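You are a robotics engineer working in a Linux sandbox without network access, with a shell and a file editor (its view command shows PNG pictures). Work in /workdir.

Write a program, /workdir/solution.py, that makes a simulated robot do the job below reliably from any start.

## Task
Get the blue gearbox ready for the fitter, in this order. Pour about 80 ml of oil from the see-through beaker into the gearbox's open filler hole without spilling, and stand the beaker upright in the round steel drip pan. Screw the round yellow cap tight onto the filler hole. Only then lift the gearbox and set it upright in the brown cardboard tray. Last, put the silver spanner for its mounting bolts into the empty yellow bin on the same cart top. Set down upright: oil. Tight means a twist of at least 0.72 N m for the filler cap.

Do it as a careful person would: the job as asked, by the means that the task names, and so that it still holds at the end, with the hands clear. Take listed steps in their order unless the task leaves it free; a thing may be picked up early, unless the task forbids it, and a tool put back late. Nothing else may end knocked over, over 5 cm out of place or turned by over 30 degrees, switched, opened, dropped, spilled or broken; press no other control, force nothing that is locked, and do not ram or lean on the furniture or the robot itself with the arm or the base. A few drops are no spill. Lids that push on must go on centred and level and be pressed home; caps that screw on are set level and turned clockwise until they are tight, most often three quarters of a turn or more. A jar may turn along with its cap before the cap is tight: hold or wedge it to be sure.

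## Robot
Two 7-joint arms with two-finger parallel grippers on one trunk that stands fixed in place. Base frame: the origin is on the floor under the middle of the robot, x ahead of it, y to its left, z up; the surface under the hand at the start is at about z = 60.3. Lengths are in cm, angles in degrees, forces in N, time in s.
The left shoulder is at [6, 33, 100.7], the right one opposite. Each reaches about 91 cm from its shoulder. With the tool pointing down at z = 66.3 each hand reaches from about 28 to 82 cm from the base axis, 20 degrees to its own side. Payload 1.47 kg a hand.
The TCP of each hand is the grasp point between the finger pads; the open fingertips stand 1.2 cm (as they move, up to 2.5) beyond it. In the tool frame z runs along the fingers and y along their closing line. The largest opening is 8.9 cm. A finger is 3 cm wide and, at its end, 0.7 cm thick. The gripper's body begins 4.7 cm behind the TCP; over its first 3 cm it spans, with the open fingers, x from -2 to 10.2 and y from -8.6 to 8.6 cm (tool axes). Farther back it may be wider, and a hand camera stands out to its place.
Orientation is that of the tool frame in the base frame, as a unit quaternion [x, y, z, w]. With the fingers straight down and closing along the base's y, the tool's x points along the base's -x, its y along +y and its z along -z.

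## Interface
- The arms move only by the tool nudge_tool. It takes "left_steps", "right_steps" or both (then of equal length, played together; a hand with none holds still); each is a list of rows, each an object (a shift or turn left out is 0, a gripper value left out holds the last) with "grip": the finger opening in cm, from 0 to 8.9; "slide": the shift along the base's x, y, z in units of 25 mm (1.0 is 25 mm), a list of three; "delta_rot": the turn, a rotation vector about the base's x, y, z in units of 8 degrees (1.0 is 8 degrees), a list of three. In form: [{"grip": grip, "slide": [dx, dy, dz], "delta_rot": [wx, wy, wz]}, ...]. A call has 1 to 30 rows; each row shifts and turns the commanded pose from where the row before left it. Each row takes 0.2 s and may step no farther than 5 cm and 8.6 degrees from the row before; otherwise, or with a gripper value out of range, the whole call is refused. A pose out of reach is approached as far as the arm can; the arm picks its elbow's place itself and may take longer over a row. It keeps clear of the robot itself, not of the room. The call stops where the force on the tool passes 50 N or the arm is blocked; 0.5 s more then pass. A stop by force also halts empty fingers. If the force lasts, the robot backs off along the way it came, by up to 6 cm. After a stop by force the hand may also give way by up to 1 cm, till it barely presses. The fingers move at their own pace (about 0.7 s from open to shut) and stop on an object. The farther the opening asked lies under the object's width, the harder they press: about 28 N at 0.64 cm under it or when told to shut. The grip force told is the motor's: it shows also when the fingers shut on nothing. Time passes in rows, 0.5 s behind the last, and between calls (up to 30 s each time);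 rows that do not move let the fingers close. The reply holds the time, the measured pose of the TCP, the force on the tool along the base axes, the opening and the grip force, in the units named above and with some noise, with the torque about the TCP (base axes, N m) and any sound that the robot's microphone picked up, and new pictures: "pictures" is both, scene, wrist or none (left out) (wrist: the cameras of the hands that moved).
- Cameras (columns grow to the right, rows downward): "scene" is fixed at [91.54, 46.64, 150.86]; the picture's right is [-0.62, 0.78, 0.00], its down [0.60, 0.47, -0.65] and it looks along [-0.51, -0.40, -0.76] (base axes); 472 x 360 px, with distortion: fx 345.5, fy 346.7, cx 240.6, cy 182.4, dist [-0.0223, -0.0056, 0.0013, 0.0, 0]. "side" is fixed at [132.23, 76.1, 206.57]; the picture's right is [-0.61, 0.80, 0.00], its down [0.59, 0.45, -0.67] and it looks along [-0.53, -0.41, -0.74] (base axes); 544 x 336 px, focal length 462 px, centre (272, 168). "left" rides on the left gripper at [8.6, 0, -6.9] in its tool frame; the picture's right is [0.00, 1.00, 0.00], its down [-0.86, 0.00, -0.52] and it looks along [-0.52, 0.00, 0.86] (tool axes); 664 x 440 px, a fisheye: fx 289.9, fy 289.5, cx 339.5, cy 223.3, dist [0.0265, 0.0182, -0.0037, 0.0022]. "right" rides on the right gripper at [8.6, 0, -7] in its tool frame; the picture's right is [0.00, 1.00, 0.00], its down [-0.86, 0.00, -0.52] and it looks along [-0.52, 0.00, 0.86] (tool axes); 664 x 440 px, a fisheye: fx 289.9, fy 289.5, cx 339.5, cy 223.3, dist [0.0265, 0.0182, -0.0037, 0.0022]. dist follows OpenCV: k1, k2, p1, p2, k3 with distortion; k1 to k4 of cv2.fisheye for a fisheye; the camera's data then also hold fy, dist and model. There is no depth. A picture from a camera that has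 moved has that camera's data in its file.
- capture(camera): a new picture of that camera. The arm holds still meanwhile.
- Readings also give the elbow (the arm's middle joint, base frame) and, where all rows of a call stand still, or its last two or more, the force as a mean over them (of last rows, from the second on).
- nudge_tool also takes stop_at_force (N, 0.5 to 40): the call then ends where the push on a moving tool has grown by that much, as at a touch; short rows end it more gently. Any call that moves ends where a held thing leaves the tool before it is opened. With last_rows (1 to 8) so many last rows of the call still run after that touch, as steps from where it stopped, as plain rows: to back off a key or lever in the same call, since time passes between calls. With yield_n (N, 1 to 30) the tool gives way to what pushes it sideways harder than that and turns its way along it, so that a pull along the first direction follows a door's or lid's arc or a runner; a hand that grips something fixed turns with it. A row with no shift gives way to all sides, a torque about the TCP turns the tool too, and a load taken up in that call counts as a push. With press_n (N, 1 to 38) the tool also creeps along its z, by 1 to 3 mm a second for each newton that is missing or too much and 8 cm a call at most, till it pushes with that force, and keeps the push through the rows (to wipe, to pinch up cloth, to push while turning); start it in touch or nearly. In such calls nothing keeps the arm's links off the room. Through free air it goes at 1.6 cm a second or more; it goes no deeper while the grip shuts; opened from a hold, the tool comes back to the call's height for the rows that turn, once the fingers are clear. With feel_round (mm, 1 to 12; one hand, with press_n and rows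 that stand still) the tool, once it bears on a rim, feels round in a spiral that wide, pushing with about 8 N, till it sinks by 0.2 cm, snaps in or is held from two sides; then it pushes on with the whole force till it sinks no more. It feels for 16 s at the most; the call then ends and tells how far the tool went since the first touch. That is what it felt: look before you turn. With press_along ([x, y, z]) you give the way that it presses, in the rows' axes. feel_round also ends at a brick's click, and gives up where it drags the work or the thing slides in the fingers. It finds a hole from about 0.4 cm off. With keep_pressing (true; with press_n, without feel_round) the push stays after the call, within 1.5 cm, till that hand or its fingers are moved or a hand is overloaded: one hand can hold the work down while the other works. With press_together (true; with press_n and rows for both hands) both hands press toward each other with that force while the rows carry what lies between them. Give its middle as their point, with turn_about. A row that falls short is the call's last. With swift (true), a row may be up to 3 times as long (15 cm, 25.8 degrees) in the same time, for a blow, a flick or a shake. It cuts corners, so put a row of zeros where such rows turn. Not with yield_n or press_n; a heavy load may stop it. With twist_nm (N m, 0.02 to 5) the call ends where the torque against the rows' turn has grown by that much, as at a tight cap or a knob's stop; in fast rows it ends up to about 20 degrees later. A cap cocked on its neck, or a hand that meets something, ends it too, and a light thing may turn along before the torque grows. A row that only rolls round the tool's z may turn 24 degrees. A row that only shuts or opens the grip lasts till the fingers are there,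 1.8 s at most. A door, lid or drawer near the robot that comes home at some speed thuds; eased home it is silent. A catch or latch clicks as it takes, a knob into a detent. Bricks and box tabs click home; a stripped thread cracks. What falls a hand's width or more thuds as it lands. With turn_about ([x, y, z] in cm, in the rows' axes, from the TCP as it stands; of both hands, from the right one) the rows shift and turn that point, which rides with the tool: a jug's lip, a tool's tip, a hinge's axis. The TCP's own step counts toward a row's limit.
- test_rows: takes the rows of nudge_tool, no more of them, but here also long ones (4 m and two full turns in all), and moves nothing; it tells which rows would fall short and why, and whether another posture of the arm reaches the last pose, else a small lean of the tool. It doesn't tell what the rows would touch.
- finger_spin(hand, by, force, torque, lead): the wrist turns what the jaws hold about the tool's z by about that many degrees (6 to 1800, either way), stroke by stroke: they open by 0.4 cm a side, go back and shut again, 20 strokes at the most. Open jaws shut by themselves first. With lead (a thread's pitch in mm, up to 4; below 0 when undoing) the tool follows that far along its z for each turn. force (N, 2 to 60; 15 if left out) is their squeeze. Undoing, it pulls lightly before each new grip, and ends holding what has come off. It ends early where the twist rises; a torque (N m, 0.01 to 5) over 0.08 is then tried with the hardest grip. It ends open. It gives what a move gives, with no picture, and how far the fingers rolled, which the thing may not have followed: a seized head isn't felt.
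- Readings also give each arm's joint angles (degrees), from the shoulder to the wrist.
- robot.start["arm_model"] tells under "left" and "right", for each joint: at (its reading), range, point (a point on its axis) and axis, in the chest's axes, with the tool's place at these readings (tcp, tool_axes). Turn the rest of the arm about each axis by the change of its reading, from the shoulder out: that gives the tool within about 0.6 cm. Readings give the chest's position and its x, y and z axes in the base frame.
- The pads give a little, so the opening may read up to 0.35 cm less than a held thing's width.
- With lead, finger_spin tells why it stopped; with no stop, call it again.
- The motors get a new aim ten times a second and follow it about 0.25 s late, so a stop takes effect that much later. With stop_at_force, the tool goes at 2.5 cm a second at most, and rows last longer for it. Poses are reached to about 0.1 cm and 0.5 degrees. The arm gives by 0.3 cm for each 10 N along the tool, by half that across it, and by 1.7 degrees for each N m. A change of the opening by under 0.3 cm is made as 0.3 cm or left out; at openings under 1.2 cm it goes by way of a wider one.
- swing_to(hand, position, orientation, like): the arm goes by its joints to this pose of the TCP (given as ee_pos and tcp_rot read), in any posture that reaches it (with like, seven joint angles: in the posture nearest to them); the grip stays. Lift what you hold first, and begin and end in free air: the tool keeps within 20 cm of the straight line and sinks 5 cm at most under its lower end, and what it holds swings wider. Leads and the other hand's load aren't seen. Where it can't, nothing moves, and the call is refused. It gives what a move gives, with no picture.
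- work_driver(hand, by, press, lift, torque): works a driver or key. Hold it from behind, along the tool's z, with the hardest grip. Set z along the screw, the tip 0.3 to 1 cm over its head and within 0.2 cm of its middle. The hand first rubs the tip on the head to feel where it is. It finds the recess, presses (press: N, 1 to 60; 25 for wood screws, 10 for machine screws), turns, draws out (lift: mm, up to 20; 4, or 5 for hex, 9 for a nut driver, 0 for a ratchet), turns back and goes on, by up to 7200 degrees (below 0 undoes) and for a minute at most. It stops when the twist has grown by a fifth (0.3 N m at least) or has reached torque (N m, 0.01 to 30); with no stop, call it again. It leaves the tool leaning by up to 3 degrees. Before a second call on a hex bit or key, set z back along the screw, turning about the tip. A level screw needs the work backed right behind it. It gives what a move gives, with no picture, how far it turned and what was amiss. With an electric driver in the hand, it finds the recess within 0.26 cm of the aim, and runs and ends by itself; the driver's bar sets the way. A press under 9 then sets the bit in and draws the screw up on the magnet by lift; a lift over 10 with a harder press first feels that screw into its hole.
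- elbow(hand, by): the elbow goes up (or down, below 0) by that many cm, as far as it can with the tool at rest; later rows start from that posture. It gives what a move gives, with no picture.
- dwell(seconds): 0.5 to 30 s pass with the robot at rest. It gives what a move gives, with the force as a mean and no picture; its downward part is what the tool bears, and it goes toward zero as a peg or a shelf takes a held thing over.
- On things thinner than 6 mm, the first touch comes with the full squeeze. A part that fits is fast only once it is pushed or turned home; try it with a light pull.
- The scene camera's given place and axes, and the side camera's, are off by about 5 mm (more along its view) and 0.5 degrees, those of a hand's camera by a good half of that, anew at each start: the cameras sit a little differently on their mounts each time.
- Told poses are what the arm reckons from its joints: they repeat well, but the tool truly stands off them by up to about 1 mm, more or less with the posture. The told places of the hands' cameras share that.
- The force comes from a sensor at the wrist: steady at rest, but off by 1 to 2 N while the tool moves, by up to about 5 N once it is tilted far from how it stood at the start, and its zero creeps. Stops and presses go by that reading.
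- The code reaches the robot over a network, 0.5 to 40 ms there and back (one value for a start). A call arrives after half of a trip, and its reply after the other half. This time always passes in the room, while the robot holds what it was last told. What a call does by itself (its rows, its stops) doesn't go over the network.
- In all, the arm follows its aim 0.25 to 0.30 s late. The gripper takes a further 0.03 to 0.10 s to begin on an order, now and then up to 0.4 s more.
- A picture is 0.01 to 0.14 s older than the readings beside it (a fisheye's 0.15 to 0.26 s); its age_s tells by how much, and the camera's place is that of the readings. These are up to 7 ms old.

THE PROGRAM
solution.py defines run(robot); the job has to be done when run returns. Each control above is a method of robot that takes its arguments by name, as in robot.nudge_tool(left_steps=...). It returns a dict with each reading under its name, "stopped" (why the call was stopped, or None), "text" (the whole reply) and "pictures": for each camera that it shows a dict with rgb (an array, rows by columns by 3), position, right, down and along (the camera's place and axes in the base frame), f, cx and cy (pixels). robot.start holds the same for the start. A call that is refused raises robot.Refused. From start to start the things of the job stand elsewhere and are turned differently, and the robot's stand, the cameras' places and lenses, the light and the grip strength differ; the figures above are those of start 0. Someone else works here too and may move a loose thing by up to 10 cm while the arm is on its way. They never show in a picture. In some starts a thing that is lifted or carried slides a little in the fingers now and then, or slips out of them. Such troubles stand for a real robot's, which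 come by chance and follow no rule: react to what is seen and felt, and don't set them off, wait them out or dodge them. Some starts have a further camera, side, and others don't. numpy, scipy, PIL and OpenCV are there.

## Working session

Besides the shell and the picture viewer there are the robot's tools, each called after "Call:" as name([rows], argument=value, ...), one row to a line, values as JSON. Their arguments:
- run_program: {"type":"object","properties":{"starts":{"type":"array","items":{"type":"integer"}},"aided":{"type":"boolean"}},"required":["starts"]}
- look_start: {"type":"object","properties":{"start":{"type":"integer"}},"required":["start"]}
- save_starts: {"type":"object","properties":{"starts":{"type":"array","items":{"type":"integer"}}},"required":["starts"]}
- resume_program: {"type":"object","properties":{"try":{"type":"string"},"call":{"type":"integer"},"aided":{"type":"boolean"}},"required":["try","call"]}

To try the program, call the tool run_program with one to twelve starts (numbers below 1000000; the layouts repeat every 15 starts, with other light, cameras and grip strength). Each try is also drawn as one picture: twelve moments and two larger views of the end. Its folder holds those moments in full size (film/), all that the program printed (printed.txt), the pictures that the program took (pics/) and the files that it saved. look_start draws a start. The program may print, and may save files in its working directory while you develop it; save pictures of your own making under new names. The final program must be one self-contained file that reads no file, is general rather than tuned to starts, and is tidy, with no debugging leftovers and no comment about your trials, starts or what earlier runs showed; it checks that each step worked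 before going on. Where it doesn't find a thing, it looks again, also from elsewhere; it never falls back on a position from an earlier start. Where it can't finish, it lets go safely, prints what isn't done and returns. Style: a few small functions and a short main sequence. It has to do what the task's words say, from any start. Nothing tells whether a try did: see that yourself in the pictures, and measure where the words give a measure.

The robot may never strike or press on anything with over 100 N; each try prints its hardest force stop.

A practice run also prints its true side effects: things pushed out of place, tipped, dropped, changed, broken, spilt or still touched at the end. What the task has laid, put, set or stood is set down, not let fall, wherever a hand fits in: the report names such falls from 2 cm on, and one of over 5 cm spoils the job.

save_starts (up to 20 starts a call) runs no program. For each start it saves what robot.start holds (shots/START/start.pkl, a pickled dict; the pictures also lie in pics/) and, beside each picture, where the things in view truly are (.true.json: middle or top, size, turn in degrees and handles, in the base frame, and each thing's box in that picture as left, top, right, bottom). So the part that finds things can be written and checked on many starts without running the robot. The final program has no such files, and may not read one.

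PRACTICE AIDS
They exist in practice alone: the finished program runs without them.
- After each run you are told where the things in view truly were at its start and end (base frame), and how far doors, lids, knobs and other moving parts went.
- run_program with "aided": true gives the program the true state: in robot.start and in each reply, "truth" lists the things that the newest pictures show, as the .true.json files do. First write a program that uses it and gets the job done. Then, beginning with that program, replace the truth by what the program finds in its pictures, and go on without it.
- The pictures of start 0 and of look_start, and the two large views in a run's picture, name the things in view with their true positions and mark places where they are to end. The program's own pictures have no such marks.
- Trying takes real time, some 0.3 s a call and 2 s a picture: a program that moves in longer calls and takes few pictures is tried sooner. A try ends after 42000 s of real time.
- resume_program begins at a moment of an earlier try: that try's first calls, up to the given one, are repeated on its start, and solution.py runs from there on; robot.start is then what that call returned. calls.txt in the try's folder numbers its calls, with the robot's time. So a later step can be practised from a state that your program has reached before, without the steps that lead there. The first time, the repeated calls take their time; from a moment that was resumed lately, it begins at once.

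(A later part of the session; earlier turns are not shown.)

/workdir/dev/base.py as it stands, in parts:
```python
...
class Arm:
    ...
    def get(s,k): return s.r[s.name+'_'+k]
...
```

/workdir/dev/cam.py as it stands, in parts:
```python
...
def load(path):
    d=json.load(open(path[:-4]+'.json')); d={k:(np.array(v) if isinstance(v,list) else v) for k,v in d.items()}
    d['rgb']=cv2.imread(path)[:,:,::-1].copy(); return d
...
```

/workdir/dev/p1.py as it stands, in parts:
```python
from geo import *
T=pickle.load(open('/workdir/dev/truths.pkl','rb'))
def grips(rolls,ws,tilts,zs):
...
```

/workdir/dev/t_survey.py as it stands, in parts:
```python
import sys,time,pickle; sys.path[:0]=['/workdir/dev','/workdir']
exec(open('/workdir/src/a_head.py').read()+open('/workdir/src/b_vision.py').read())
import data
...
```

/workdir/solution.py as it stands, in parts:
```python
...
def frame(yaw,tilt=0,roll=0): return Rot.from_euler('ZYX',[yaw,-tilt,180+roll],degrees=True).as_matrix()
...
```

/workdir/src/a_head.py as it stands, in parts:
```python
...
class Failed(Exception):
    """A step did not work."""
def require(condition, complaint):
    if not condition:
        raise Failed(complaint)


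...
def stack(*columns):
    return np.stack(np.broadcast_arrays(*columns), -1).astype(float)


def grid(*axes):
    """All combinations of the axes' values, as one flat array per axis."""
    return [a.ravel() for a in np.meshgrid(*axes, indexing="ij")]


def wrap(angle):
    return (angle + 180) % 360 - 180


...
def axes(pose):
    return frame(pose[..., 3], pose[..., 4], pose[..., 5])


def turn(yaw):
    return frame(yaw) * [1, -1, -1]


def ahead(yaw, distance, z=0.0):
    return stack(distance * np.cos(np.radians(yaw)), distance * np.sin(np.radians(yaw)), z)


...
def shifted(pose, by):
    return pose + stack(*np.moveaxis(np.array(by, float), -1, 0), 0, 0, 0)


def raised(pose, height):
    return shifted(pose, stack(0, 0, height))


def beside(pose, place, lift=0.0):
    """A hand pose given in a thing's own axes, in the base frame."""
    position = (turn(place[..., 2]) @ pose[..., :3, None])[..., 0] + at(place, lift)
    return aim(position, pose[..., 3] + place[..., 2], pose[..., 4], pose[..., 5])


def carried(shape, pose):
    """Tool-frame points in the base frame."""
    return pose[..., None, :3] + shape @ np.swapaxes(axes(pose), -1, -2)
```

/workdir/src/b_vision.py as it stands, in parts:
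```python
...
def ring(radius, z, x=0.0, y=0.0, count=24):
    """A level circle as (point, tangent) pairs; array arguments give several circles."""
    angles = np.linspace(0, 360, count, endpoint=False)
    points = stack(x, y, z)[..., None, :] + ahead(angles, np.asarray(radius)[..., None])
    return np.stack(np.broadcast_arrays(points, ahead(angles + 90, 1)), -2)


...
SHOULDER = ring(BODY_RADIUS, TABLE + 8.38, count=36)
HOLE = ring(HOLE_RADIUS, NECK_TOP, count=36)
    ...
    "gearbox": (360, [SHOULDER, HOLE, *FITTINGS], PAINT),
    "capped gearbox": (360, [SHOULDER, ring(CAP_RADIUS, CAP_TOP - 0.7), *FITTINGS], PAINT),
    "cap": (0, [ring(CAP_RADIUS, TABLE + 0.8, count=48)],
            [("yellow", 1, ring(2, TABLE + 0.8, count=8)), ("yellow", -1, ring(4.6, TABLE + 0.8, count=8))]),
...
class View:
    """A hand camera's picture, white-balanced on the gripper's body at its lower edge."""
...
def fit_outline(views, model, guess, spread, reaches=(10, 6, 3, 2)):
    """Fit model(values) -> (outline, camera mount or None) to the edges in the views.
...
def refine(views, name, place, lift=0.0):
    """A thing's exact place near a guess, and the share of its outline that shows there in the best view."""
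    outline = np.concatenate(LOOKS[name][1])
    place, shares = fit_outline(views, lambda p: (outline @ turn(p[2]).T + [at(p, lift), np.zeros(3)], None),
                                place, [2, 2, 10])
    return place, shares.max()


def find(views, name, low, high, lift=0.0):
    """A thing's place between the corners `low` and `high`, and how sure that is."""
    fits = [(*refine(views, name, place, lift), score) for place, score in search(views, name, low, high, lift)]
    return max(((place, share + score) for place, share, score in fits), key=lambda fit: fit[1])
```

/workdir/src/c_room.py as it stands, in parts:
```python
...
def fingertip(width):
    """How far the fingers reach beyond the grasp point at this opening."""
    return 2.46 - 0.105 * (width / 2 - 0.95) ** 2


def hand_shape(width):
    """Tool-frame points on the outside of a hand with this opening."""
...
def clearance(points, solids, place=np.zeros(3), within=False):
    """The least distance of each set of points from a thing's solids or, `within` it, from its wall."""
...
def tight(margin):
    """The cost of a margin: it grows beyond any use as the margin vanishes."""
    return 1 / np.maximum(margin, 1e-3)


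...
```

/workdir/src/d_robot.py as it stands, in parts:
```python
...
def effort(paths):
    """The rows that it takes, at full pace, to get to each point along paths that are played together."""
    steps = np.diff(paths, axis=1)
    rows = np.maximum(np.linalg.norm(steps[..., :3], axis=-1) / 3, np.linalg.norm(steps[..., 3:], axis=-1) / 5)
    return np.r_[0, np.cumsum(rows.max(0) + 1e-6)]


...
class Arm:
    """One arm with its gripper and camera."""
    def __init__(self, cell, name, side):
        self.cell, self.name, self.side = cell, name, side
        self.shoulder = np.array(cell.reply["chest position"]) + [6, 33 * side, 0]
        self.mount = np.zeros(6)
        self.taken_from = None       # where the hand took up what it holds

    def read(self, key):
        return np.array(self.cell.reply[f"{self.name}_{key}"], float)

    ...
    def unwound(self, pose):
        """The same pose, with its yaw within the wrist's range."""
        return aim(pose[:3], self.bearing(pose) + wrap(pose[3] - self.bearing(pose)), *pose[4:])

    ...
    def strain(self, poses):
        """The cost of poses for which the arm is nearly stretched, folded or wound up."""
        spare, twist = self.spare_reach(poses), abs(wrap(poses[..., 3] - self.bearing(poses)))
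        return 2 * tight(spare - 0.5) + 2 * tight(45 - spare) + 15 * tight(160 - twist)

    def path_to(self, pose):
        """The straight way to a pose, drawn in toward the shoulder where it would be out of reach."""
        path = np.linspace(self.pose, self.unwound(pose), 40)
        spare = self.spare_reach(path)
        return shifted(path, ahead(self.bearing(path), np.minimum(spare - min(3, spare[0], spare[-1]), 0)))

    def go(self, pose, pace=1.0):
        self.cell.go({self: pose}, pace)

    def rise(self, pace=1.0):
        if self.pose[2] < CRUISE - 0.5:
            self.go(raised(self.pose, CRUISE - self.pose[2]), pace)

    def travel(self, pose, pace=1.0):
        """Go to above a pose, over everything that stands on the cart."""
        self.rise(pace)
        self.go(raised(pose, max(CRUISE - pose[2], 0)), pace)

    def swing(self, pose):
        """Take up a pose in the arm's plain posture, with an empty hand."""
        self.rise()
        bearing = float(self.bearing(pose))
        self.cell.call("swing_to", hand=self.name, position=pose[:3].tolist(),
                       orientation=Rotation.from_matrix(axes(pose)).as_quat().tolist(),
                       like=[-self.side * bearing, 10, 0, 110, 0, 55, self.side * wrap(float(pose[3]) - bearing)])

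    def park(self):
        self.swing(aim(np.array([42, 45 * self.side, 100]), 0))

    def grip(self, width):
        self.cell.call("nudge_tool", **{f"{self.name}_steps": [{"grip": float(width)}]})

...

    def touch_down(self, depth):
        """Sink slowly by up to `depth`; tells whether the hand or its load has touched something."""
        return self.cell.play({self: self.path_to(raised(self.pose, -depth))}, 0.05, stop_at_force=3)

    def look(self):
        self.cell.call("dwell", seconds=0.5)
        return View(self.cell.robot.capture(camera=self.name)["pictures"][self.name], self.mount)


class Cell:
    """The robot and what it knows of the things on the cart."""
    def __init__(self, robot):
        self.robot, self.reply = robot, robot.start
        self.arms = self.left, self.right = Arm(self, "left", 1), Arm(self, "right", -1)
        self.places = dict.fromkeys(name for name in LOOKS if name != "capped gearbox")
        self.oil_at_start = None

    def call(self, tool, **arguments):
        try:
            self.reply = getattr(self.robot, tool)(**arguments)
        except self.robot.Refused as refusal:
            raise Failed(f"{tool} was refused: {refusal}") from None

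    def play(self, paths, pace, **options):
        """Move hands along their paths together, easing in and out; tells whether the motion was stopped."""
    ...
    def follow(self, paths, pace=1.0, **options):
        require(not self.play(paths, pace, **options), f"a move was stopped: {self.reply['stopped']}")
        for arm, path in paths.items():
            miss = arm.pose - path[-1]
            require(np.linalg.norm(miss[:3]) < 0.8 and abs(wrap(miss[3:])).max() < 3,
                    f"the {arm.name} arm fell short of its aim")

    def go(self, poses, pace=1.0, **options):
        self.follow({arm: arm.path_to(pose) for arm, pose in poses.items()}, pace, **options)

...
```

```bash
cd /workdir; cat > src/e_look.py <<'E'


# ---------------------------------------------------------------- finding things

CART = (20, -38), (92, 50)
SURE = {"gearbox": 1.3, "capped gearbox": 1.3, "cap": 1.8, "beaker": 1.1, "pan": 1.05, "tray": 1.6, "bin": 1.65,
        "spanner": 1.5}
VIEWPOINTS = np.array([[(47, 27, 95, 0, 0, 0), (47, -19, 95, 0, 0, 0)],
                       [(64, 22, 92, 0, 28, 0), (64, -14, 92, 0, 28, 0)],
                       [(42, 30, 87, -70, 10, 0), (42, -22, 87, 70, 10, 0)],
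                       [(62, 30, 87, -70, 10, 0), (62, -14, 87, 70, 10, 0)]], float)


def survey(cell, needed):
    """Find the things on the cart, from further viewpoints as long as a needed one is missing."""
    for arm, pose in zip(cell.arms, VIEWPOINTS[0]):
        arm.swing(pose)
    views, missing = [arm.look() for arm in cell.arms], set(cell.places)
    for poses in VIEWPOINTS[1:]:
        cell.go(dict(zip(cell.arms, poses)))
        views += [arm.look() for arm in cell.arms]
        for name in list(missing):
            place, sureness = find(views, name, *CART)
            if sureness > SURE[name]:
                cell.places[name] = place
                missing.remove(name)
        if missing.isdisjoint(needed):
            break
    cell.go({arm: arm.parked for arm in cell.arms})
    require(missing.isdisjoint(needed), "not found: " + ", ".join(missing.intersection(needed)))


def relocate(cell, name, views, lift=0.0):
    """Find a thing anew around its last place; gives how far it has moved."""
    last = cell.places[name]
    cell.places[name], sureness = find(views, name, last[:2] - 12, last[:2] + 12, lift)
    if sureness < 0.8 * SURE[name]:
        cell.places[name] = last
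        raise Failed(f"the {name} is out of sight")
    return np.hypot(*(cell.places[name] - last)[:2])


def in_place(cell, name, views, lift=0.0):
    """Whether a thing shows where it is expected; if so, its place is made exact."""
    place, share = refine(views, name, cell.places[name], lift)
    if share < 0.3 or np.hypot(*(place - cell.places[name])[:2]) > 1:
        return False
    cell.places[name] = place
    return True


def approach(cell, name, plan, heights=(10, 5, 0), pace=1.0):
    """Lower hands to the poses that plan(cell) gives in a thing's own axes, starting afresh if it has moved."""
    for _ in range(4):
        poses = plan(cell)
        for arm, pose in poses.items():
            arm.travel(beside(pose, cell.places[name]), pace)
        if relocate(cell, name, [arm.look() for arm in poses]) > 1.5:
            continue
        for height in heights:
            paths = {arm: arm.path_to(beside(pose, cell.places[name], height)) for arm, pose in poses.items()}
            if cell.play(paths, 0.25, stop_at_force=5) or not in_place(cell, name, [arm.look() for arm in poses]):
                break
        else:
            cell.go({arm: beside(pose, cell.places[name], heights[-1]) for arm, pose in poses.items()}, 0.1)
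            return poses
    raise Failed(f"the hands do not get to the {name}")


def calibrate_cameras(cell):
    """Measure how each camera sits on its hand, from views of the gearbox from all sides."""
    def model(values):
        return np.concatenate([HOLE, SHOULDER]) + [at(values, 0), np.zeros(3)], values[2:]

    for arm in cell.arms:
        views = []
        for yaw, height, *offset in ((-110, 18, 0, 0), (-110, 6, 0, 0), (-10, 6, -5, 4), (70, 6, 0, 0),
                                     (110, 18, -5, -5)):
            hole = at(cell.places["gearbox"], NECK_TOP)
            bearing = arm.bearing(hole)
            arm.go(aim(hole + turn(bearing) @ [*offset, height], bearing + yaw))
            views.append(arm.look())
            if len(views) == 1:
                relocate(cell, "gearbox", views)
        arm.travel(arm.parked)
        values, shares = fit_outline(views, model, [*cell.places["gearbox"][:2], *np.zeros(6)],
                                     [1, 1, 0.3, 0.3, 0.5, 0.3, 0.3, 0.3], (18, 12, 8, 5, 3, 2))
        require(shares.min() > 0.6, f"the {arm.name} camera's views of the gearbox do not agree")
        arm.mount = values[2:]
E
cat > src/f_oil.py <<'E'


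# ---------------------------------------------------------------- the oil

DOSE = 80                            # ml
BEAKER_TILT = 45                     # of the hand that holds the beaker upright; its camera looks into it
RIM_IN_HAND = np.array([0.5, 0, 2.8])
RIM = np.concatenate([ring(3.37, 0, count=48), ring(RIM_RADIUS, 0, count=48)])
GENTLE = 0.5


def bore(depth):
    """The beaker's inner radius at a depth below its rim."""
    return 3.4 - depth / 30


def volume_below(depth, lean=0.0):
    """What the beaker holds below a level that meets its lower wall at this depth, when it leans."""
    depths = np.linspace(depth, BEAKER_HEIGHT - 0.3, 200)
    chord = np.clip((bore(0) - (depths - depth) / np.tan(np.radians(lean) + 1e-9)) / bore(depths), -1, 1)
    return np.mean(bore(depths) ** 2 * (np.arccos(chord) - chord * np.sqrt(1 - chord ** 2))) * np.ptp(depths)


def lean_keeping(volume):
    """The lean at which the beaker keeps just this volume."""
    return brentq(lambda lean: volume_below(0, lean) - max(volume, 1), 0, 89.9)


def held_outline(arm, outline, offsets):
    """An outline on the held beaker, at offsets from the grasp point in the beaker's axes."""
    attitude = axes(arm.pose) @ frame(0, BEAKER_TILT).T
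    placed = outline + np.stack([offsets, 0 * offsets], -2)[..., None, :, :]
    return placed @ attitude.T + [arm.pose[:3], np.zeros(3)]


def find_rim(arm, view):
    """The middle of the held beaker's rim, from the grasp point in the beaker's axes."""
    shifts = np.arange(-0.6, 0.61, 0.1)
    offsets = RIM_IN_HAND + stack(*grid(shifts, shifts[3:-3], np.arange(-3, 0.7, 0.08)))
    contrast = np.linalg.norm(view.contrast(held_outline(arm, RIM[::2], offsets)), axis=-1)
    best = offsets[np.minimum(contrast, 0.1).mean(-1).argmax()]
    rim, shares = fit_outline([view], lambda offset: (held_outline(arm, RIM, offset), None), best, 1, (3, 2))
    require(shares[0] > 0.4, "the beaker does not sit right in the hand")
    return rim


def measure_oil(arm):
    """The oil in the held, upright beaker, from the depth at which its dark edge shows; and the rim's place."""
    arm.cell.call("dwell", seconds=2)
    view = arm.look()
    rim = find_rim(arm, view)
    shifts = np.arange(-0.3, 0.31, 0.06)
    x, y, depth = grid(shifts, shifts, np.arange(1, 11, 0.04))
    levels = held_outline(arm, ring(bore(depth), -depth, x, y, count=36), rim)
    steps = np.minimum(view.contrast(levels)[..., 0], 0.15).mean(-1)
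    require(steps.max() > 0.03, "the oil's level does not show")
    return volume_below(depth[steps.argmax()]), rim


def pouring(hole, yaw, lean, rim):
    """Hand poses that keep the beaker's lip over the filler hole, as low as the housing allows."""
    slope = np.tan(np.radians(lean) + 1e-3)
    height = np.minimum(0.6 + np.maximum(2.7 / slope, BODY_RADIUS / slope - 3.4),
                        1.5 + (BEAKER_HEIGHT + 0.5) * np.cos(np.radians(lean)))
    lip = (rim + [RIM_RADIUS, 0, 0]) @ frame(0, BEAKER_TILT)
    return aim(at(hole, NECK_TOP + height) - ahead(yaw, 0.3), yaw, BEAKER_TILT - lean, 0, lip)


def plan_beaker_grasp(cell, name="beaker"):
    """The pose in which the left hand holds the upright beaker where the named thing stands."""
    grasps = aim(np.array([0, 0, TABLE + BEAKER_HEIGHT]), np.arange(0, 360, 5), BEAKER_TILT, 0,
                 RIM_IN_HAND @ frame(0, BEAKER_TILT))
    poses = beside(grasps, cell.places[name])
    room = cell.room(carried(hand_shape(OPEN), poses), skip=["beaker", "pan"])
    cost = tight(room) + cell.left.strain(poses) + cell.left.strain(raised(poses, 17))
    return {cell.left: grasps[cheapest(cost, "hold the beaker")]}


def plan_pour(cell, rim):
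    """The direction in which to lean the beaker."""
    hole, yaws = cell.places["gearbox"], np.arange(0, 360, 5)
    poses = pouring(hole, yaws[:, None], np.array([0, 25, 35, 45, 55, 65, 80]), rim)
    wall = ring(3.4, np.array([0, -3, -6, -9, -12]), count=12)[..., 0, :].reshape(-1, 3)
    points = carried(np.concatenate([hand_shape(7), (wall + rim) @ frame(0, BEAKER_TILT)]), poses)
    room = np.minimum(cell.room(points, skip=["beaker", "gearbox"]), clearance(points, FEET_AND_BOSS + SHAFTS, hole))
    return yaws[cheapest((tight(room) + cell.left.strain(poses)).max(1), "pour")]


def peek(cell, name, pose):
    """Find a thing from beside a pose over it, where the held beaker does not hide it."""
    arm = cell.left
    poses = shifted(raised(pose, CRUISE - pose[2]), ahead(pose[3] + np.arange(90, 271, 15), 14))
    arm.travel(poses[arm.strain(poses).argmin()], GENTLE)
    return relocate(cell, name, [arm.look()])


def pour(cell, volume, amount, rim):
    """Pour an amount of the beaker's volume into the filler hole."""
    arm = cell.left
    if peek(cell, "gearbox", pouring(cell.places["gearbox"], plan_pour(cell, rim), 0, rim)) > 1.5:
        return
    yaw, brink, deepest = plan_pour(cell, rim), lean_keeping(volume) - 8, lean_keeping(volume - amount)

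    def lean(start, end, pace):
        leans = np.linspace(start, end, 40)
        cell.follow({arm: np.vstack([arm.pose, unwound_poses(leans)])}, pace)

    def unwound_poses(leans):
        return np.array([arm.unwound(pose) for pose in pouring(cell.places["gearbox"], yaw, leans, rim)])

    arm.travel(unwound_poses(np.zeros(1))[0], GENTLE)
    lean(0, brink, GENTLE)
    view = arm.look()
    rim = find_rim(arm, view)
    if in_place(cell, "gearbox", [view]):
        lean(brink, deepest, 0.12)
        cell.call("dwell", seconds=6)
        lean(deepest, brink, 0.4)
    lean(brink, 0, GENTLE)


def stand_beaker(cell, rim):
    arm = cell.left
    for _ in range(3):
        grasp = plan_beaker_grasp(cell, "pan")[arm]
        if peek(cell, "pan", beside(grasp, cell.places["pan"])) < 1.5:
            break
    rim = find_rim(arm, arm.look())
    pose = aim(at(cell.places["pan"], TABLE + FLOOR + BEAKER_HEIGHT), grasp[3], BEAKER_TILT, 0,
               rim @ frame(0, BEAKER_TILT))
    arm.travel(pose, GENTLE)
    arm.set_down(pose, OPEN, clear=8)
    cell.places["beaker"] = cell.places["pan"]
    arm.go(raised(arm.pose, 6))
    views = [arm.look()]
    relocate(cell, "beaker", views, FLOOR)
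    relocate(cell, "pan", views)
    require(np.hypot(*(cell.places["beaker"] - cell.places["pan"])[:2]) < 2.8, "the beaker is not in the pan")


def pour_oil(cell):
    arm = cell.left
    arm.grip(OPEN)
    approach(cell, "beaker", plan_beaker_grasp)
    arm.take_up(6.9, 6.0, GENTLE)
    for _ in range(6):
        volume, rim = measure_oil(arm)
        cell.oil_at_start = cell.oil_at_start or volume
        lacking = DOSE - (cell.oil_at_start - volume)
        if lacking < 5:
            return stand_beaker(cell, rim)
        pour(cell, volume, lacking * 0.92 if lacking > 30 else lacking, rim)
    raise Failed("the oil does not flow as it should")
E
cat > src/g_cap.py <<'E'


# ---------------------------------------------------------------- the cap

CAP_WIDTH, TIGHT = 6.35, 0.9         # cm, N m
CAP_GRIP = 0.7                       # the grasp point above the cap's top


def plan_from_above(cell, name, z):
    """The best pose of the right hand, pointing down, over a thing's middle."""
    grasps = aim(np.array([0, 0, z]), np.arange(0, 360, 10))
    poses = beside(grasps, cell.places[name])
    cost = tight(cell.room(carried(hand_shape(OPEN), poses), skip=[name])) + cell.right.strain(poses)
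    return {cell.right: grasps[cheapest(cost, f"reach the {name}")]}


def fit_cap(cell):
    """Set the cap on the filler neck and run it down the thread."""
    arm = cell.right
    arm.grip(OPEN)
    approach(cell, "cap", lambda c: plan_from_above(c, "cap", TABLE + 1.6 + CAP_GRIP))
    arm.take_up(CAP_WIDTH, 0)
    seat = CAP_TOP + 0.4 + CAP_GRIP
    approach(cell, "gearbox", lambda c: plan_from_above(c, "gearbox", seat), heights=(7, 3))
    arm.go(raised(arm.pose, -2.2), 0.3)
    require(arm.holds(CAP_WIDTH), "the cap has slipped out")
    require(arm.touch_down(1.6), "the cap does not meet the neck")
    require(abs(arm.pose[2] - seat) < 0.35, "the cap does not sit on the neck")
    cell.call("finger_spin", hand=arm.name, by=540, lead=4)
    arm.taken_from = None
    arm.grip(OPEN)
    arm.rise()
    cell.places["capped gearbox"] = cell.places.pop("gearbox")
    del cell.places["cap"]


def plan_tightening(cell):
    """Poses in the gearbox's axes: of one hand on a shaft, then of the other on the cap."""
    shaft, tilt, roll = grid([0, 90], [30, 45, 55, 65], [-30, -15, 0, 15, 30])
    holds = aim(ahead(shaft, np.where(shaft, 9.4, 11.3), TABLE + 5.6), shaft + 180, tilt, roll, (0, 0, 1.2))
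    turns = aim(np.array([0, 0, CAP_TOP + CAP_GRIP]), np.arange(0, 360, 10)[:, None] - [0, 20, 40])
    place = cell.places["capped gearbox"]
    hold_poses, turn_poses = beside(holds, place), beside(turns, place)
    hold_points, turn_points = carried(hand_shape(5), hold_poses), carried(hand_shape(8), turn_poses)
    room = np.minimum(cell.room(hold_points, skip=["capped gearbox"]), 3 * clearance(hold_points, HOUSING + FEET_AND_BOSS, place))
    apart = np.array([[cdist(a, b.reshape(-1, 3)).min() for b in turn_points] for a in hold_points])
    wrists = hold_poses[:, :3] - 25 * axes(hold_poses)[..., 2]
    cost = np.array([(tight(room) + holder.strain(hold_poses) + abs(roll) / 100
                      + 8 * tight(15 + holder.side * (wrists[:, 1] - place[1])))[:, None]
                     + 2 * tight(apart - 2) + turner.strain(turn_poses).max(1)
                     for holder, turner in (cell.arms, cell.arms[::-1])])
    holder, hold, turning = cheapest(cost, "hold the gearbox")
    plan = {cell.arms[holder]: holds[hold], cell.arms[1 - holder]: turns[turning, 0]}
    for arm, width in zip(plan, (5, 8)):
        arm.grip(width)
    return plan


def tighten_cap(cell):
    """Hold the gearbox by a shaft and turn the cap until it is tight."""
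    holder, turner = approach(cell, "capped gearbox", plan_tightening)
    holder.grip(0)
    require(0.8 < holder.read("gripper_width") < 2.4, "the hand has missed the shaft")
    start, twist = turner.pose, 0
    for _ in range(10):
        zero = turner.read("torque")[2]
        turner.grip(0)
        require(turner.holds(CAP_WIDTH), "the hand has missed the cap")
        while twist < TIGHT and start[3] - turner.pose[3] < 40:
            step = 1.5 if twist > 0.3 else 5
            cell.call("nudge_tool", **{f"{turner.name}_steps": [{"delta_rot": [0, 0, -step / 8]}, {}, {}]})
            twist = turner.read("torque")[2] - zero
        turner.grip(8)
        if twist >= TIGHT:
            break
        turner.go(start)
    holder.grip(5)
    for arm in (turner, holder):
        arm.rise()
    require(twist >= TIGHT, "the cap does not get tight")
E
cat > src/h_carry.py <<'E'


# ---------------------------------------------------------------- the gearbox

WEIGHT, SQUEEZE = 21.5, 32           # N: too heavy for one hand, so two carry it between them
STAND_OFF = 0.9                      # of the fingertips from the housing, on the way down


def squeezing(bearing, width, gap=0.0):
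    """The pose, in the gearbox's axes, in which both open fingertips bear on the housing from that side."""
    tips = ahead(bearing, np.sqrt(BODY_RADIUS ** 2 - width ** 2 / 4) + gap, TABLE + 6.9)
    return aim(tips, bearing + 180, 45, 0, stack(1.5, 0, fingertip(width)))


def squeeze_pairs():
    """All (left bearing, right bearing, opening) with which the fingertips miss boss and shafts and hold well."""
    left, offset, width = grid(np.arange(0, 360, 4), np.arange(-48, 49, 4), [6, 7.5, 8.8])
    right = (left + 180 + offset) % 360
    spread = np.degrees(np.arcsin(width / 2 / BODY_RADIUS))
    good = abs(offset) / 2 < spread - 22
    for bearing in (left, right):
        for tip in (wrap(bearing - spread), wrap(bearing + spread)):
            good &= (abs(tip) > 42) & (abs(tip - 90) > 22)
    return stack(left, right, width)[good]


def squeeze_cost(cell, pairs, place, within=None):
    """The cost of each way to squeeze the gearbox at a place."""
    cost = (wrap(pairs[:, 1] - pairs[:, 0] - 180) / 60) ** 2
    for arm, bearings in zip(cell.arms, pairs.T):
        kinds, index = np.unique(stack(bearings, pairs[:, 2]), axis=0, return_inverse=True)
        poses = beside(squeezing(*kinds.T, STAND_OFF), place)
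        points = carried(np.array([hand_shape(width) for width in kinds[:, 1]]), poses)
        room = cell.room(points, skip=["capped gearbox"], within=within)
        askew = abs(wrap(poses[:, 3] + 90 * arm.side))
        cost += (0.5 * tight(room + 0.3) + arm.strain(poses) + 8 * tight(75 - askew))[index]
    return cost


def plan_carry(cell):
    """The squeeze and the place for the next carry: into the tray, or else to a spot from which that can be done."""
    pairs, here, tray = squeeze_pairs(), cell.places["capped gearbox"], cell.places["tray"]
    footprint = np.array([(x, y, TABLE + z) for x, y, z in ((8.4, 5, 0), (8.4, -5, 0), (-8.4, 5, 0), (-8.4, -5, 0),
                          (12.6, 0, 4.8), (0, 11, 4.7), (0, -5.6, 0), (0, 5.6, 0))])

    def corners(places):
        return footprint @ np.swapaxes(turn(places[:, 2]), -1, -2) + at(places, 0)[:, None]

    flip, skew, along = grid([0, 180], np.arange(-16, 17, 8), [-3.1, -2.1, -1.1])
    goals = beside(aim(turn(flip)[..., :2] @ np.array([0, -2.6]) + ahead(flip, along), flip + skew), tray)[:, [0, 1, 3]]
    goal_room = clearance(corners(goals), SOLIDS["tray"], tray, within=True)
    into = np.array([squeeze_cost(cell, pairs, goal, "tray") for goal in goals]) + 0.5 * tight(goal_room)[:, None]
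    from_here = squeeze_cost(cell, pairs, here)
    if (from_here + into).min() < into.min() + from_here.min() + 2:
        goal, pair = cheapest(from_here + into, "carry the gearbox")
        return pairs[pair], goals[goal], True
    spots = stack(*grid(np.arange(34, 59, 6), np.arange(-18, 13, 6), here[2] + np.arange(-90, 91, 15)))
    crowding = 2 * tight(cell.room(corners(spots), skip=["capped gearbox"]) - 1.5) + np.hypot(*(spots - here)[:, :2].T) / 30
    spots = np.array([spots[spots[:, 2] == yaw][crowding[spots[:, 2] == yaw].argmin()] for yaw in np.unique(spots[:, 2])])
    between = np.array([squeeze_cost(cell, pairs, spot) for spot in spots])
    spot, pair = cheapest(from_here + between + (between + into.min(0)).min(1)[:, None], "turn the gearbox")
    return pairs[pair], spots[spot], False


def carry_gearbox(cell):
    """One carry with both hands; tells whether it ended in the tray."""
    plan = {}

    def plan_hands(cell):
        (*bearings, width), plan["goal"], plan["last"] = plan_carry(cell)
        plan["grasps"] = {arm: squeezing(bearing, width) for arm, bearing in zip(cell.arms, bearings)}
        for arm in cell.arms:
            arm.grip(width)
        return {arm: squeezing(bearing, width, STAND_OFF) for arm, bearing in zip(cell.arms, bearings)}

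    approach(cell, "capped gearbox", plan_hands)
    here = np.append(cell.places["capped gearbox"], 0)
    cell.go({arm: beside(grasp, here) for arm, grasp in plan["grasps"].items()}, 0.1)
    zero = sum(arm.read("force")[2] for arm in cell.arms)

    def haul(start, end, pace):
        path = aim(at(np.linspace(start, end), np.linspace(start[3], end[3])), np.linspace(start[2], end[2]))
        middle = -turn(start[2]) @ (plan["grasps"][cell.right][:3] * [1, 1, 0])
        cell.play(dict.fromkeys(cell.arms, path), max(pace, effort(path[None])[-1] / 29), press_n=SQUEEZE,
                  press_together=True, turn_about=middle.tolist())
        cell.call("dwell", seconds=0.5)
        return zero - sum(arm.read("force")[2] for arm in cell.arms)

    cell.call("nudge_tool", left_steps=[{}] * 12, right_steps=[{}] * 12, press_n=SQUEEZE, press_together=True)
    goal = np.append(plan["goal"], FLOOR * plan["last"])
    goal[2] = here[2] + wrap(goal[2] - here[2])
    up = np.array([0, 0, 0, 1.0])
    haul(here, here + 2 * up, 0.1)
    haul(here + 2 * up, here + 8 * up, 0.3)
    haul(here + 8 * up, goal + 7.6 * up, 0.4)
    if plan["last"]:
        in_place(cell, "tray", [arm.look() for arm in cell.arms])
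    haul(goal + 7.6 * up, goal + 1.5 * up, 0.3)
    for height in np.arange(1.5, -1.6, -0.3):
        if haul(goal + height * up, goal + (height - 0.3) * up, 0.05) < 2:
            break
    for _ in range(3):
        if not cell.play({arm: arm.path_to(beside(shifted(grasp, ahead(grasp[3], -1.6)), goal, goal[3]))
                          for arm, grasp in plan["grasps"].items()}, 0.15):
            break
    for _ in range(1):
        cell.go({arm: raised(arm.pose, CRUISE - arm.pose[2]) for arm in cell.arms}, 0.6)
    cell.places["capped gearbox"] = goal[:3]
    relocate(cell, "capped gearbox", [arm.look() for arm in cell.arms], goal[3])
    return plan["last"]


def pack_gearbox(cell):
    for _ in range(4):
        if carry_gearbox(cell):
            return
    raise Failed("the gearbox cannot be turned to fit the tray")
E
cat > src/i_spanner.py <<'E'


# ---------------------------------------------------------------- the spanner

def plan_spanner(cell):
    """The left hand's pose in the spanner's axes, and its pose in the bin's axes for laying it down."""
    arm, best = cell.left, []
    ends = stack(*grid([-10.4, 10.4], [-1.6, 1.6], [TABLE]))
    for flip, tilt in zip(*grid([0, 180], [0, 12])):
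        corner = (-1.5 if tilt else 0, 0, fingertip(4))
        grasp = aim(np.array([0, 0, TABLE]), flip, tilt, 0, corner)
        x, y, yaw, roll = grid(np.arange(-4, 4.1), np.arange(-4, 4.1, 2), np.arange(0, 360, 15), [-24, -12, 0, 12, 24])
        drops = aim(stack(x, y, TABLE + FLOOR), yaw, tilt, roll, corner)
        pick, poses = beside(grasp, cell.places["spanner"]), beside(drops, cell.places["bin"])
        shape = np.concatenate([hand_shape(4), (ends - grasp[:3]) @ axes(grasp)])
        cost = (tight(cell.room(carried(hand_shape(4), pick), skip=["spanner"])) + arm.strain(pick) + tilt / 12
                + tight(cell.room(carried(shape, poses), skip=["spanner"], within="bin")) + arm.strain(poses)
                + abs(roll) / 40)
        best.append((cost.min(), grasp, drops[cost.argmin()]))
    return best[cheapest(np.array([plan[0] for plan in best]), "move the spanner")[0]][1:]


def stow_spanner(cell):
    arm = cell.left
    arm.grip(4)
    grasp = approach(cell, "spanner", lambda c: {arm: plan_spanner(c)[0]}, heights=(10, 4, 1))[arm]
    require(arm.touch_down(1.6), "the fingers do not meet the cart")
    arm.go(raised(arm.pose, 0.2), 0.1)
    arm.take_up(1.1, 0)
    drop = approach(cell, "bin", lambda c: {arm: plan_spanner(c)[1]}, heights=(16,))[arm]
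    pose = beside(drop, cell.places["bin"])
    arm.set_down(pose, 3, clear=15, force=6)
    cell.places["spanner"] = np.r_[pose[:2], pose[3] - grasp[3]]
    relocate(cell, "spanner", [arm.look()], FLOOR)
E
cat > src/j_main.py <<'E'


# ---------------------------------------------------------------- the job

STEPS = [("set up the cameras", calibrate_cameras, ["gearbox"]),
         ("pour the oil and stand the beaker in the pan", pour_oil, ["gearbox", "beaker", "pan", "bin", "tray"]),
         ("put the cap on", fit_cap, ["gearbox", "cap"]),
         ("tighten the cap", tighten_cap, ["capped gearbox"]),
         ("set the gearbox in the tray", pack_gearbox, ["capped gearbox", "tray"]),
         ("put the spanner into the bin", stow_spanner, ["spanner", "bin"])]


def run(robot):
    cell = Cell(robot)
    for what, step, needed in STEPS:
        survey(cell, needed)
        step(cell)
E
python3 - <<'E'
import re
p='/workdir/src/d_robot.py'; s=open(p).read()
s=s.replace('''    def park(self):
        self.swing(aim(np.array([42, 45 * self.side, 100]), 0))

''','')
s=s.replace('''        self.mount = np.zeros(6)
''','''        self.parked = aim(np.array([42, 45 * side, 100]), 0)
        self.mount = np.zeros(6)
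''')
s=s.replace('''    def touch_down(self, depth):
        """Sink slowly by up to `depth`; tells whether the hand or its load has touched something."""
        return self.cell.play({self: self.path_to(raised(self.pose, -depth))}, 0.05, stop_at_force=3)
''','''    def touch_down(self, depth, force=3):
        """Sink slowly by up to `depth`; tells whether the hand or its load has touched something."""
        return self.cell.play({self: self.path_to(raised(self.pose, -depth))}, 0.05, stop_at_force=force)

    def take_up(self, width, squeeze, pace=1.0):
        """Close the fingers on a thing of this width and lift it."""
        self.grip(squeeze)
        require(self.holds(width), "the fingers have not closed on the thing")
        self.taken_from = self.pose
        self.go(raised(self.pose, 2), 0.2)
        self.rise(pace)
        require(self.holds(width), "the thing has slipped out")

    def set_down(self, pose, opening, clear, force=3):
        """Lower the load to a pose, feeling the way from the height `clear` on; let go of it and rise."""
        self.go(raised(pose, clear), 0.5)
        self.cell.go({self: raised(pose, 1)}, 0.2, stop_at_force=force + 1)
        require(self.touch_down(2.5, force), "there is nothing to set the load on")
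        self.grip(opening)
        self.taken_from = None
        self.go(raised(self.pose, 5), 0.3)
        self.rise()
''')
open(p,'w').write(s)
p='/workdir/src/b_vision.py'; s=open(p).read()
s=s.replace('''ring(CAP_RADIUS, CAP_TOP - 0.7)''','''ring(CAP_RADIUS, CAP_TOP, count=36)''')
s=s.replace('''[ring(CAP_RADIUS, TABLE + 0.8, count=48)]''','''[ring(CAP_RADIUS, TABLE + 1.6, count=48), ring(CAP_RADIUS, TABLE)]''')
open(p,'w').write(s)
E
cat > build.py <<'E'
import sys,glob
s=''.join(open(f).read() for f in sorted(glob.glob('/workdir/src/*.py')))
for f in sys.argv[1:]:
    s+='\n\n'+(open('/workdir/dev/'+f).read() if f.endswith('.py') else f+'\n')
open('/workdir/solution.py','w').write(s)
E
cat > dev/lib.py <<'E'
import sys,glob,pickle,time; sys.path[:0]=['/workdir/dev','/workdir']
exec(''.join(open(f).read() for f in sorted(glob.glob('/workdir/src/*.py'))))
np.set_printoptions(precision=2,suppress=True,linewidth=170)
E
cat > dev/t_plan.py <<'E'
exec(open('/workdir/dev/lib.py').read())
T=pickle.load(open('/workdir/dev/truths.pkl','rb'))
class R: start={'chest position':[0,0,100.7]}
Arm.grip=lambda s,w:None
_c=cheapest; last=[]
def cheapest(c,w): last.append(round(float(c.min()),1)); return _c(c,w)
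for n,t in T.items():
    c=Cell(R); c.places={k:np.array(v) for k,v in t.items()}; c.places['bin'][2]+=90
    for k in ('cap','beaker','pan'): c.places[k][2]=0
    out=[]; t0=time.time(); last.clear()
    def tr(f):
        try: return f()
        except Failed as e: return str(e)
    if 'oil' in sys.argv:
        out+=[tr(lambda:plan_beaker_grasp(c)[c.left][3]),tr(lambda:plan_pour(c,RIM_IN_HAND)),tr(lambda:plan_beaker_grasp(c,'pan')[c.left][3])]
    c.places['beaker']=c.places['pan']
    if 'cap' in sys.argv: out+=[tr(lambda:plan_from_above(c,'cap',62.6)[c.right][3]),tr(lambda:plan_from_above(c,'gearbox',73.6)[c.right][3])]
    c.places['capped gearbox']=c.places.pop('gearbox'); del c.places['cap']
    if 'cap' in sys.argv: out+=[tr(lambda:{a.name:beside(p,c.places['capped gearbox'])[3:] for a,p in plan_tightening(c).items()})]
    if 'carry' in sys.argv:
        out+=[c.places['capped gearbox'],c.places['tray']]
        for i in range(3):
            r=tr(lambda:plan_carry(c)); 
            if isinstance(r,str): out.append(r); break
            out.append((r[0],wrap(r[0][:2]+180+c.places['capped gearbox'][2]),wrap(r[0][:2]+180+r[1][2]),r[1])); c.places['capped gearbox']=r[1]
            if r[2]: break
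    else: c.places['capped gearbox']=c.places['tray']
    if 'spanner' in sys.argv: out+=[tr(lambda:plan_spanner(c))]
    print(n,round(time.time()-t0,1),last,*[str(o).replace('array','') for o in out])
E
export OMP_NUM_THREADS=1; python3 dev/t_plan.py oil cap; python3 dev/t_plan.py spanner; python3 dev/t_plan.py carry
```

```text
0 0.1 [0.8, 0.6, 1.6, 0.4, 0.5, 2.2] 335.0 245 225.0 10.0 150.0 {'right': ([146.,  65., -30.]), 'left': ([16.,  0.,  0.])}
1 0.1 [0.9, 0.5, 1.1, 0.5, 0.3, 1.8] 260.0 245 230.0 350.0 220.0 {'right': ([445.,  65.,   0.]), 'left': ([435.,   0.,   0.])}
2 0.1 [0.8, 0.5, 1.2, 0.5, 0.4, 1.7] 295.0 250 240.0 0.0 110.0 {'right': ([98., 65.,  0.]), 'left': ([-2.,  0.,  0.])}
3 0.1 [1.5, 0.6, 1.0, 0.7, 0.4, 4.1] 60.0 15 255.0 90.0 50.0 {'left': ([269.,  30.,  30.]), 'right': ([349.,   0.,   0.])}
4 0.1 [0.8, 0.9, 1.4, 0.5, 0.6, 2.1] 15.0 215 115.0 350.0 30.0 {'left': ([252.,  65., -30.]), 'right': ([122.,   0.,   0.])}
5 0.1 [0.9, 0.6, 1.2, 0.6, 0.4, 2.1] 40.0 45 250.0 310.0 310.0 {'left': ([260.,  45.,  30.]), 'right': ([330.,   0.,   0.])}
6 0.1 [0.7, 0.6, 0.9, 0.6, 0.4, 1.7] 340.0 235 240.0 30.0 230.0 {'right': ([435.,  65.,   0.]), 'left': ([435.,   0.,   0.])}
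7 0.1 [3.4, 0.5, 1.2, 0.6, 0.4, 2.0] 50.0 250 120.0 20.0 210.0 {'right': ([100.,  65., -30.]), 'left': ([-30.,   0.,   0.])}
8 0.1 [1.3, 0.7, 1.1, 0.6, 0.4, 2.2] 55.0 25 255.0 350.0 70.0 {'right': ([133.,  65.,   0.]), 'left': ([273.,   0.,   0.])}
9 0.1 [0.9, 0.5, 1.1, 0.6, 0.4, 1.9] 50.0 245 230.0 350.0 210.0 {'right': ([ 93.,  65., -30.]), 'left': ([-17.,   0.,   0.])}
10 0.1 [0.9, 0.6, 1.2, 0.6, 0.4, 1.8] 55.0 25 240.0 10.0 340.0 {'left': ([236.,  65.,   0.]), 'right': ([376.,   0.,   0.])}
11 0.1 [0.8, 0.6, 1.1, 0.6, 0.5, 2.2] 350.0 15 235.0 0.0 30.0 {'left': ([272.,  65., -30.]), 'right': ([42.,  0.,  0.])}
12 0.1 [0.9, 0.9, 0.9, 0.6, 0.4, 2.1] 5.0 220 60.0 350.0 200.0 {'right': ([449.,  65., -30.]), 'left': ([319.,   0.,   0.])}
13 0.1 [0.8, 0.5, 1.1, 0.4, 0.4, 2.0] 35.0 255 235.0 10.0 150.0 {'right': ([68., 65., 30.]), 'left': ([-22.,   0.,   0.])}
14 0.1 [0.7, 0.5, 1.1, 0.5, 0.4, 2.2] 0.0 265 225.0 50.0 160.0 {'right': ([143.,  65., -30.]), 'left': ([13.,  0.,  0.])}
0 1.0 [1.4] (([  0.  ,   0.  ,  62.64, 180.  ,   0.  ,   0.  ]), ([  0.  ,   0.  ,  63.04, 330.  ,   0.  ,   0.  ]))
1 1.0 [1.7] (([  0.  ,   0.  ,  62.64, 180.  ,   0.  ,   0.  ]), ([ 0.  ,  0.  , 63.04, 30.  ,  0.  ,  0.  ]))
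2 0.9 [2.8] (([ 0.  ,  0.  , 62.64,  0.  ,  0.  ,  0.  ]), ([  0.  ,  -3.05,  62.84, 180.  ,   0.  ,  24.  ]))
3 0.9 [2.3] (([ 0.  ,  0.  , 62.64,  0.  ,  0.  ,  0.  ]), ([-1.  ,  0.  , 63.04, 30.  ,  0.  ,  0.  ]))
4 0.9 [1.5] (([  0.  ,   0.  ,  62.64, 180.  ,   0.  ,   0.  ]), ([  0.  ,   0.  ,  63.04, 330.  ,   0.  ,   0.  ]))
5 0.9 [1.6] (([ 0.  ,  0.  , 62.64,  0.  ,  0.  ,  0.  ]), ([  0.  ,   0.  ,  63.04, 330.  ,   0.  ,   0.  ]))
6 0.9 [3.2] (([  0.  ,   0.  ,  62.64, 180.  ,   0.  ,   0.  ]), ([ 0.  ,  3.05, 62.84,  0.  ,  0.  , 24.  ]))
7 0.9 [1.2] (([ 0.  ,  0.  , 62.64,  0.  ,  0.  ,  0.  ]), ([ 0.  ,  0.  , 63.04, 30.  ,  0.  ,  0.  ]))
8 0.9 [2.6] (([  0.  ,   0.  ,  62.64, 180.  ,   0.  ,   0.  ]), ([ -1.13,  -1.53,  62.99,  15.  ,   0.  , -12.  ]))
9 0.9 [1.7] (([ 0.  ,  0.  , 62.64,  0.  ,  0.  ,  0.  ]), ([ -1.  ,   0.  ,  63.04, 330.  ,   0.  ,   0.  ]))
10 0.9 [2.3] (([  0.  ,   0.  ,  62.64, 180.  ,   0.  ,   0.  ]), ([ 0.  ,  3.05, 62.84,  0.  ,  0.  , 24.  ]))
11 0.9 [2.3] (([ 0.  ,  0.  , 62.64,  0.  ,  0.  ,  0.  ]), ([  0.  ,  -1.51,  62.99,   0.  ,   0.  , -12.  ]))
12 1.0 [3.7] (([ 0.  ,  0.  , 62.64,  0.  ,  0.  ,  0.  ]), ([ -2.48,  -1.17,  62.84,  30.  ,   0.  , -24.  ]))
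13 0.9 [1.9] (([  0.  ,   0.  ,  62.64, 180.  ,   0.  ,   0.  ]), ([ 0.  ,  0.  , 63.04, 30.  ,  0.  ,  0.  ]))
14 0.9 [1.4] (([ 0.  ,  0.  , 62.64,  0.  ,  0.  ,  0.  ]), ([ 0.  ,  0.  , 63.04, 30.  ,  0.  ,  0.  ]))
0 0.9 [10.1, 4.5] [  29.84   -5.75 -124.  ] [66.8  1.7 85. ] (([240.,  80.,   6.]), ([-64., 136.]), ([-154.,   46.]), ([  34.,   -6., -214.])) (([356. , 168. ,   8.8]), ([-38., 134.]), ([-91.,  81.]), ([69.21, -0.62, 93.  ]))
1 0.9 [12.5, 10.1] [ 45.43  -4.89 175.  ] [72.9 -2.5 76. ] (([268. ,  88. ,   7.5]), ([-97.,  83.]), ([-52., 128.]), ([ 40.,  -6., 220.])) (([216. ,   8. ,   8.8]), ([-104.,   48.]), ([-68.,  84.]), ([ 70.89,   0.17, 256.  ]))
2 0.3 [10.2] [ 36.23 -11.9  -82.  ] [ 76.  -10.1  84. ] (([208. ,   0. ,   7.5]), ([-54.,  98.]), ([-68.,  84.]), ([ 73.53,  -8.73, 264.  ]))
3 0.3 [4.8] [36.15  2.74 -1.  ] [ 64.6   2.6 180. ] (([ 96. , 264. ,   8.8]), ([-85.,  83.]), ([-76.,  92.]), ([ 62.5,   0. , 368. ]))
4 0.3 [505.7] [ 27.47  -6.32 -18.  ] [ 73.1  -8.  -90. ] there is no room to carry the gearbox
5 0.5 [2005.1] [50.09 -3.64 80.  ] [76.1  2.1 66. ] there is no room to turn the gearbox
6 0.5 [1017.3] [ 48.53  -6.84 165.  ] [ 81.1   1.2 179. ] there is no room to turn the gearbox
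7 0.8 [9.4, 6.1] [  35.3    -3.98 -170.  ] [ 77.2 -11.6 103. ] (([248.,  80.,   6.]), ([-102.,   90.]), ([-42., 150.]), ([  40.,   -6., -110.])) (([188. , 356. ,   8.8]), ([-102.,   66.]), ([-77.,  91.]), ([ 74.19, -10.14, 275.  ]))
8 0.3 [5.9] [ 39.99 -19.51 -47.  ] [ 78.5  -8.  -90. ] (([192. , 352. ,   8.8]), ([-35., 125.]), ([-78.,  82.]), ([ 75.9,  -4.9, -90. ]))
9 0.8 [6.5, 3.7] [  46.36   -3.89 -177.  ] [ 67.3 -14.9 -87. ] (([268.,  80.,   6.]), ([-89.,  83.]), ([-44., 128.]), ([  40.,    0., -132.])) (([180. ,   0. ,   7.5]), ([-132.,   48.]), ([-87.,  93.]), ([ 64.59, -12.94, -87.  ]))
10 0.8 [10.6, 8.0] [ 37.56 -10.75  56.  ] [  74.1  -22.3 -176. ] (([ 80., 256.,   6.]), ([-44., 132.]), ([-89.,  87.]), ([ 40., -12.,  11.])) (([116. , 260. ,   8.8]), ([-53.,  91.]), ([-52.,  92.]), ([ 72.19, -25.04,  12.  ]))
11 0.9 [7.9, 4.5] [ 35.8  -15.77   2.  ] [ 72.5  -9.4 -99. ] (([100., 284.,   6.]), ([-78., 106.]), ([-123.,   61.]), ([ 40., -18., -43.])) (([188. ,   0. ,   7.5]), ([-35., 137.]), ([-91.,  81.]), ([ 70.26,  -6.92, -99.  ]))
12 0.9 [16.4, 14.2] [ 42.35 -21.74 179.  ] [ 82. -13. -90.] (([264.,  80.,   6.]), ([-97.,  79.]), ([-67., 109.]), ([ 46., -18., 209.])) (([224. , 356. ,   8.8]), ([-107.,   25.]), ([-54.,  78.]), ([ 79.4, -10.9, -98. ]))
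13 0.8 [11.8, 8.4] [  33.68   -4.24 -112.  ] [76.7  6.5  0. ] (([168. , 352. ,   8.8]), ([-124.,   60.]), ([-49., 135.]), ([ 34.,  -6., -37.])) (([ 96. , 260. ,   8.8]), ([-121.,   43.]), ([-76.,  88.]), ([73.6,  3.9,  8. ]))
14 0.3 [6.2] [  35.81   -9.4  -127.  ] [76.5  2.5 93. ] (([184. , 352. ,   8.8]), ([-123.,   45.]), ([-83.,  85.]), ([ 73.79,   4.46, 273.  ]))
```

```bash
cd /workdir; cat > dev/log.py <<'E'
import pickle, time, sys, traceback
np.set_printoptions(precision=2,suppress=True,linewidth=200)
LOG=[]; TRUTH={}; RAW={}; CALLS=[0]
TN={'worm gearbox':'gearbox','filler cap':'cap','oil beaker':'beaker','cleaning pan':'pan','kit tray':'tray','parts bin':'bin','spanner':'spanner'}
def _truth(r):
    for t in r.get('truth') or []:
        if 'centre' in t and t['name'] in TN:
            n=TN[t['name']]; c=np.array(t['centre'][:2]); RAW[n]=t
            if n=='gearbox': c=c-turn(t['yaw'])[:2,:2]@[2.1,2.7]
            p=np.r_[c,t['yaw']+90*(n=='bin')]
            if n in TRUTH and np.hypot(*(p-TRUTH[n])[:2])>.5 and n not in HELD: print('   TRUTH',n,TRUTH[n],'->',p,'z',t['centre'][2])
            TRUTH[n]=p
HELD=set()
def _who(k=2):
    return '/'.join(f.name for f in traceback.extract_stack()[:-k] if f.name not in ('<module>','run','<lambda>','<listcomp>','_w','_run','main') and 'solution' in f.filename)
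def _look(self):
    self.cell.call("dwell", seconds=0.5)
    r=self.cell.robot.capture(camera=self.name); CALLS[0]+=1; _truth(r)
    v=View(r["pictures"][self.name], self.mount); v.idx=len(LOG)
    LOG.append(dict(pic=r["pictures"][self.name],hand=self.name,pose=self.pose,mount=self.mount,truth=dict(TRUTH),raw=dict(RAW),who=_who(),call=CALLS[0],places=dict(self.cell.places),width=self.read('gripper_width')))
    return v
Arm.look=_look
def _err(name,p):
    t=TRUTH.get(name.replace('capped ',''))
    if t is None: return p
    e=p-t; per=LOOKS[name][0]; e[2]=(e[2]+per/2)%per-per/2 if per else 0
    return f'err {e}'
_find,_refine=find,refine; _depth=[0]
def find(views,name,*a):
    _depth[0]=1; t=time.process_time(); p,s=_find(views,name,*a); _depth[0]=0
    print(f'  FIND {name} {_who(1)} v{views[-1].idx} z{LOG[views[-1].idx]["pose"][2]:.0f} {_err(name,p)} sure {s:.2f} ({time.process_time()-t:.1f}s)'); return p,s
def refine(views,name,*a):
    p,s=_refine(views,name,*a)
    if not _depth[0]: print(f'  REFINE {name} {_who(1)} v{views[-1].idx} z{LOG[views[-1].idx]["pose"][2]:.0f} {_err(name,p)} share {s:.2f}')
    return p,s
_call=Cell.call
def call(self,tool,**k):
    _call(self,tool,**k); CALLS[0]+=1
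    if tool=='dwell' and k['seconds']<1 and 'haul' not in _who(): return
    r=self.reply; s=f"#{CALLS[0]} t{r['clock']:.0f} {_who()} {tool if tool!='nudge_tool' else ''}"
    for a in self.arms:
        if f'{a.name}_steps' in k or k.get('hand')==a.name or tool=='dwell':
            s+=f" | {a.name[0].upper()}{len(k.get(a.name+'_steps',''))} {np.round(a.pose,1).tolist()} F{r[a.name+'_force']} T{r[a.name+'_torque']} w{r[a.name+'_gripper_width']} g{r[a.name+'_grasp_force']} q{np.round(a.read('joint angles')).astype(int).tolist()}"
    print(s.replace(', ',' '))
    tail=r['text'].split('chest axes')[-1].split('\n')[1:]
    if tail or r['stopped']: print('   NOTE',r['stopped'],'|',' '.join(tail)[:500])
Cell.call=call
def _spy(name):
    f=globals()[name]
    def _w(*a,**k):
        o=f(*a,**k); print('  ',name.upper(),{x.name:p for x,p in o.items()} if isinstance(o,dict) else o); return o
    globals()[name]=_w
for _n in ('find_rim','measure_oil','plan_pour','plan_carry','plan_tightening'): _spy(_n)
_cheapest=cheapest
def cheapest(c,w): print(f'   cost {c.min():.1f} {w}'); return _cheapest(c,w)
_run=run
def run(robot):
    t0=time.time()
    try: (globals().get('trial') or _run)(robot)
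    except Exception: traceback.print_exc(file=sys.stdout)
    pickle.dump(LOG,open('log.pkl','wb')); print('real',round(time.time()-t0),'calls',CALLS[0],'pics',len(LOG))
E
python3 build.py log.py
```

```text
(no output)
```

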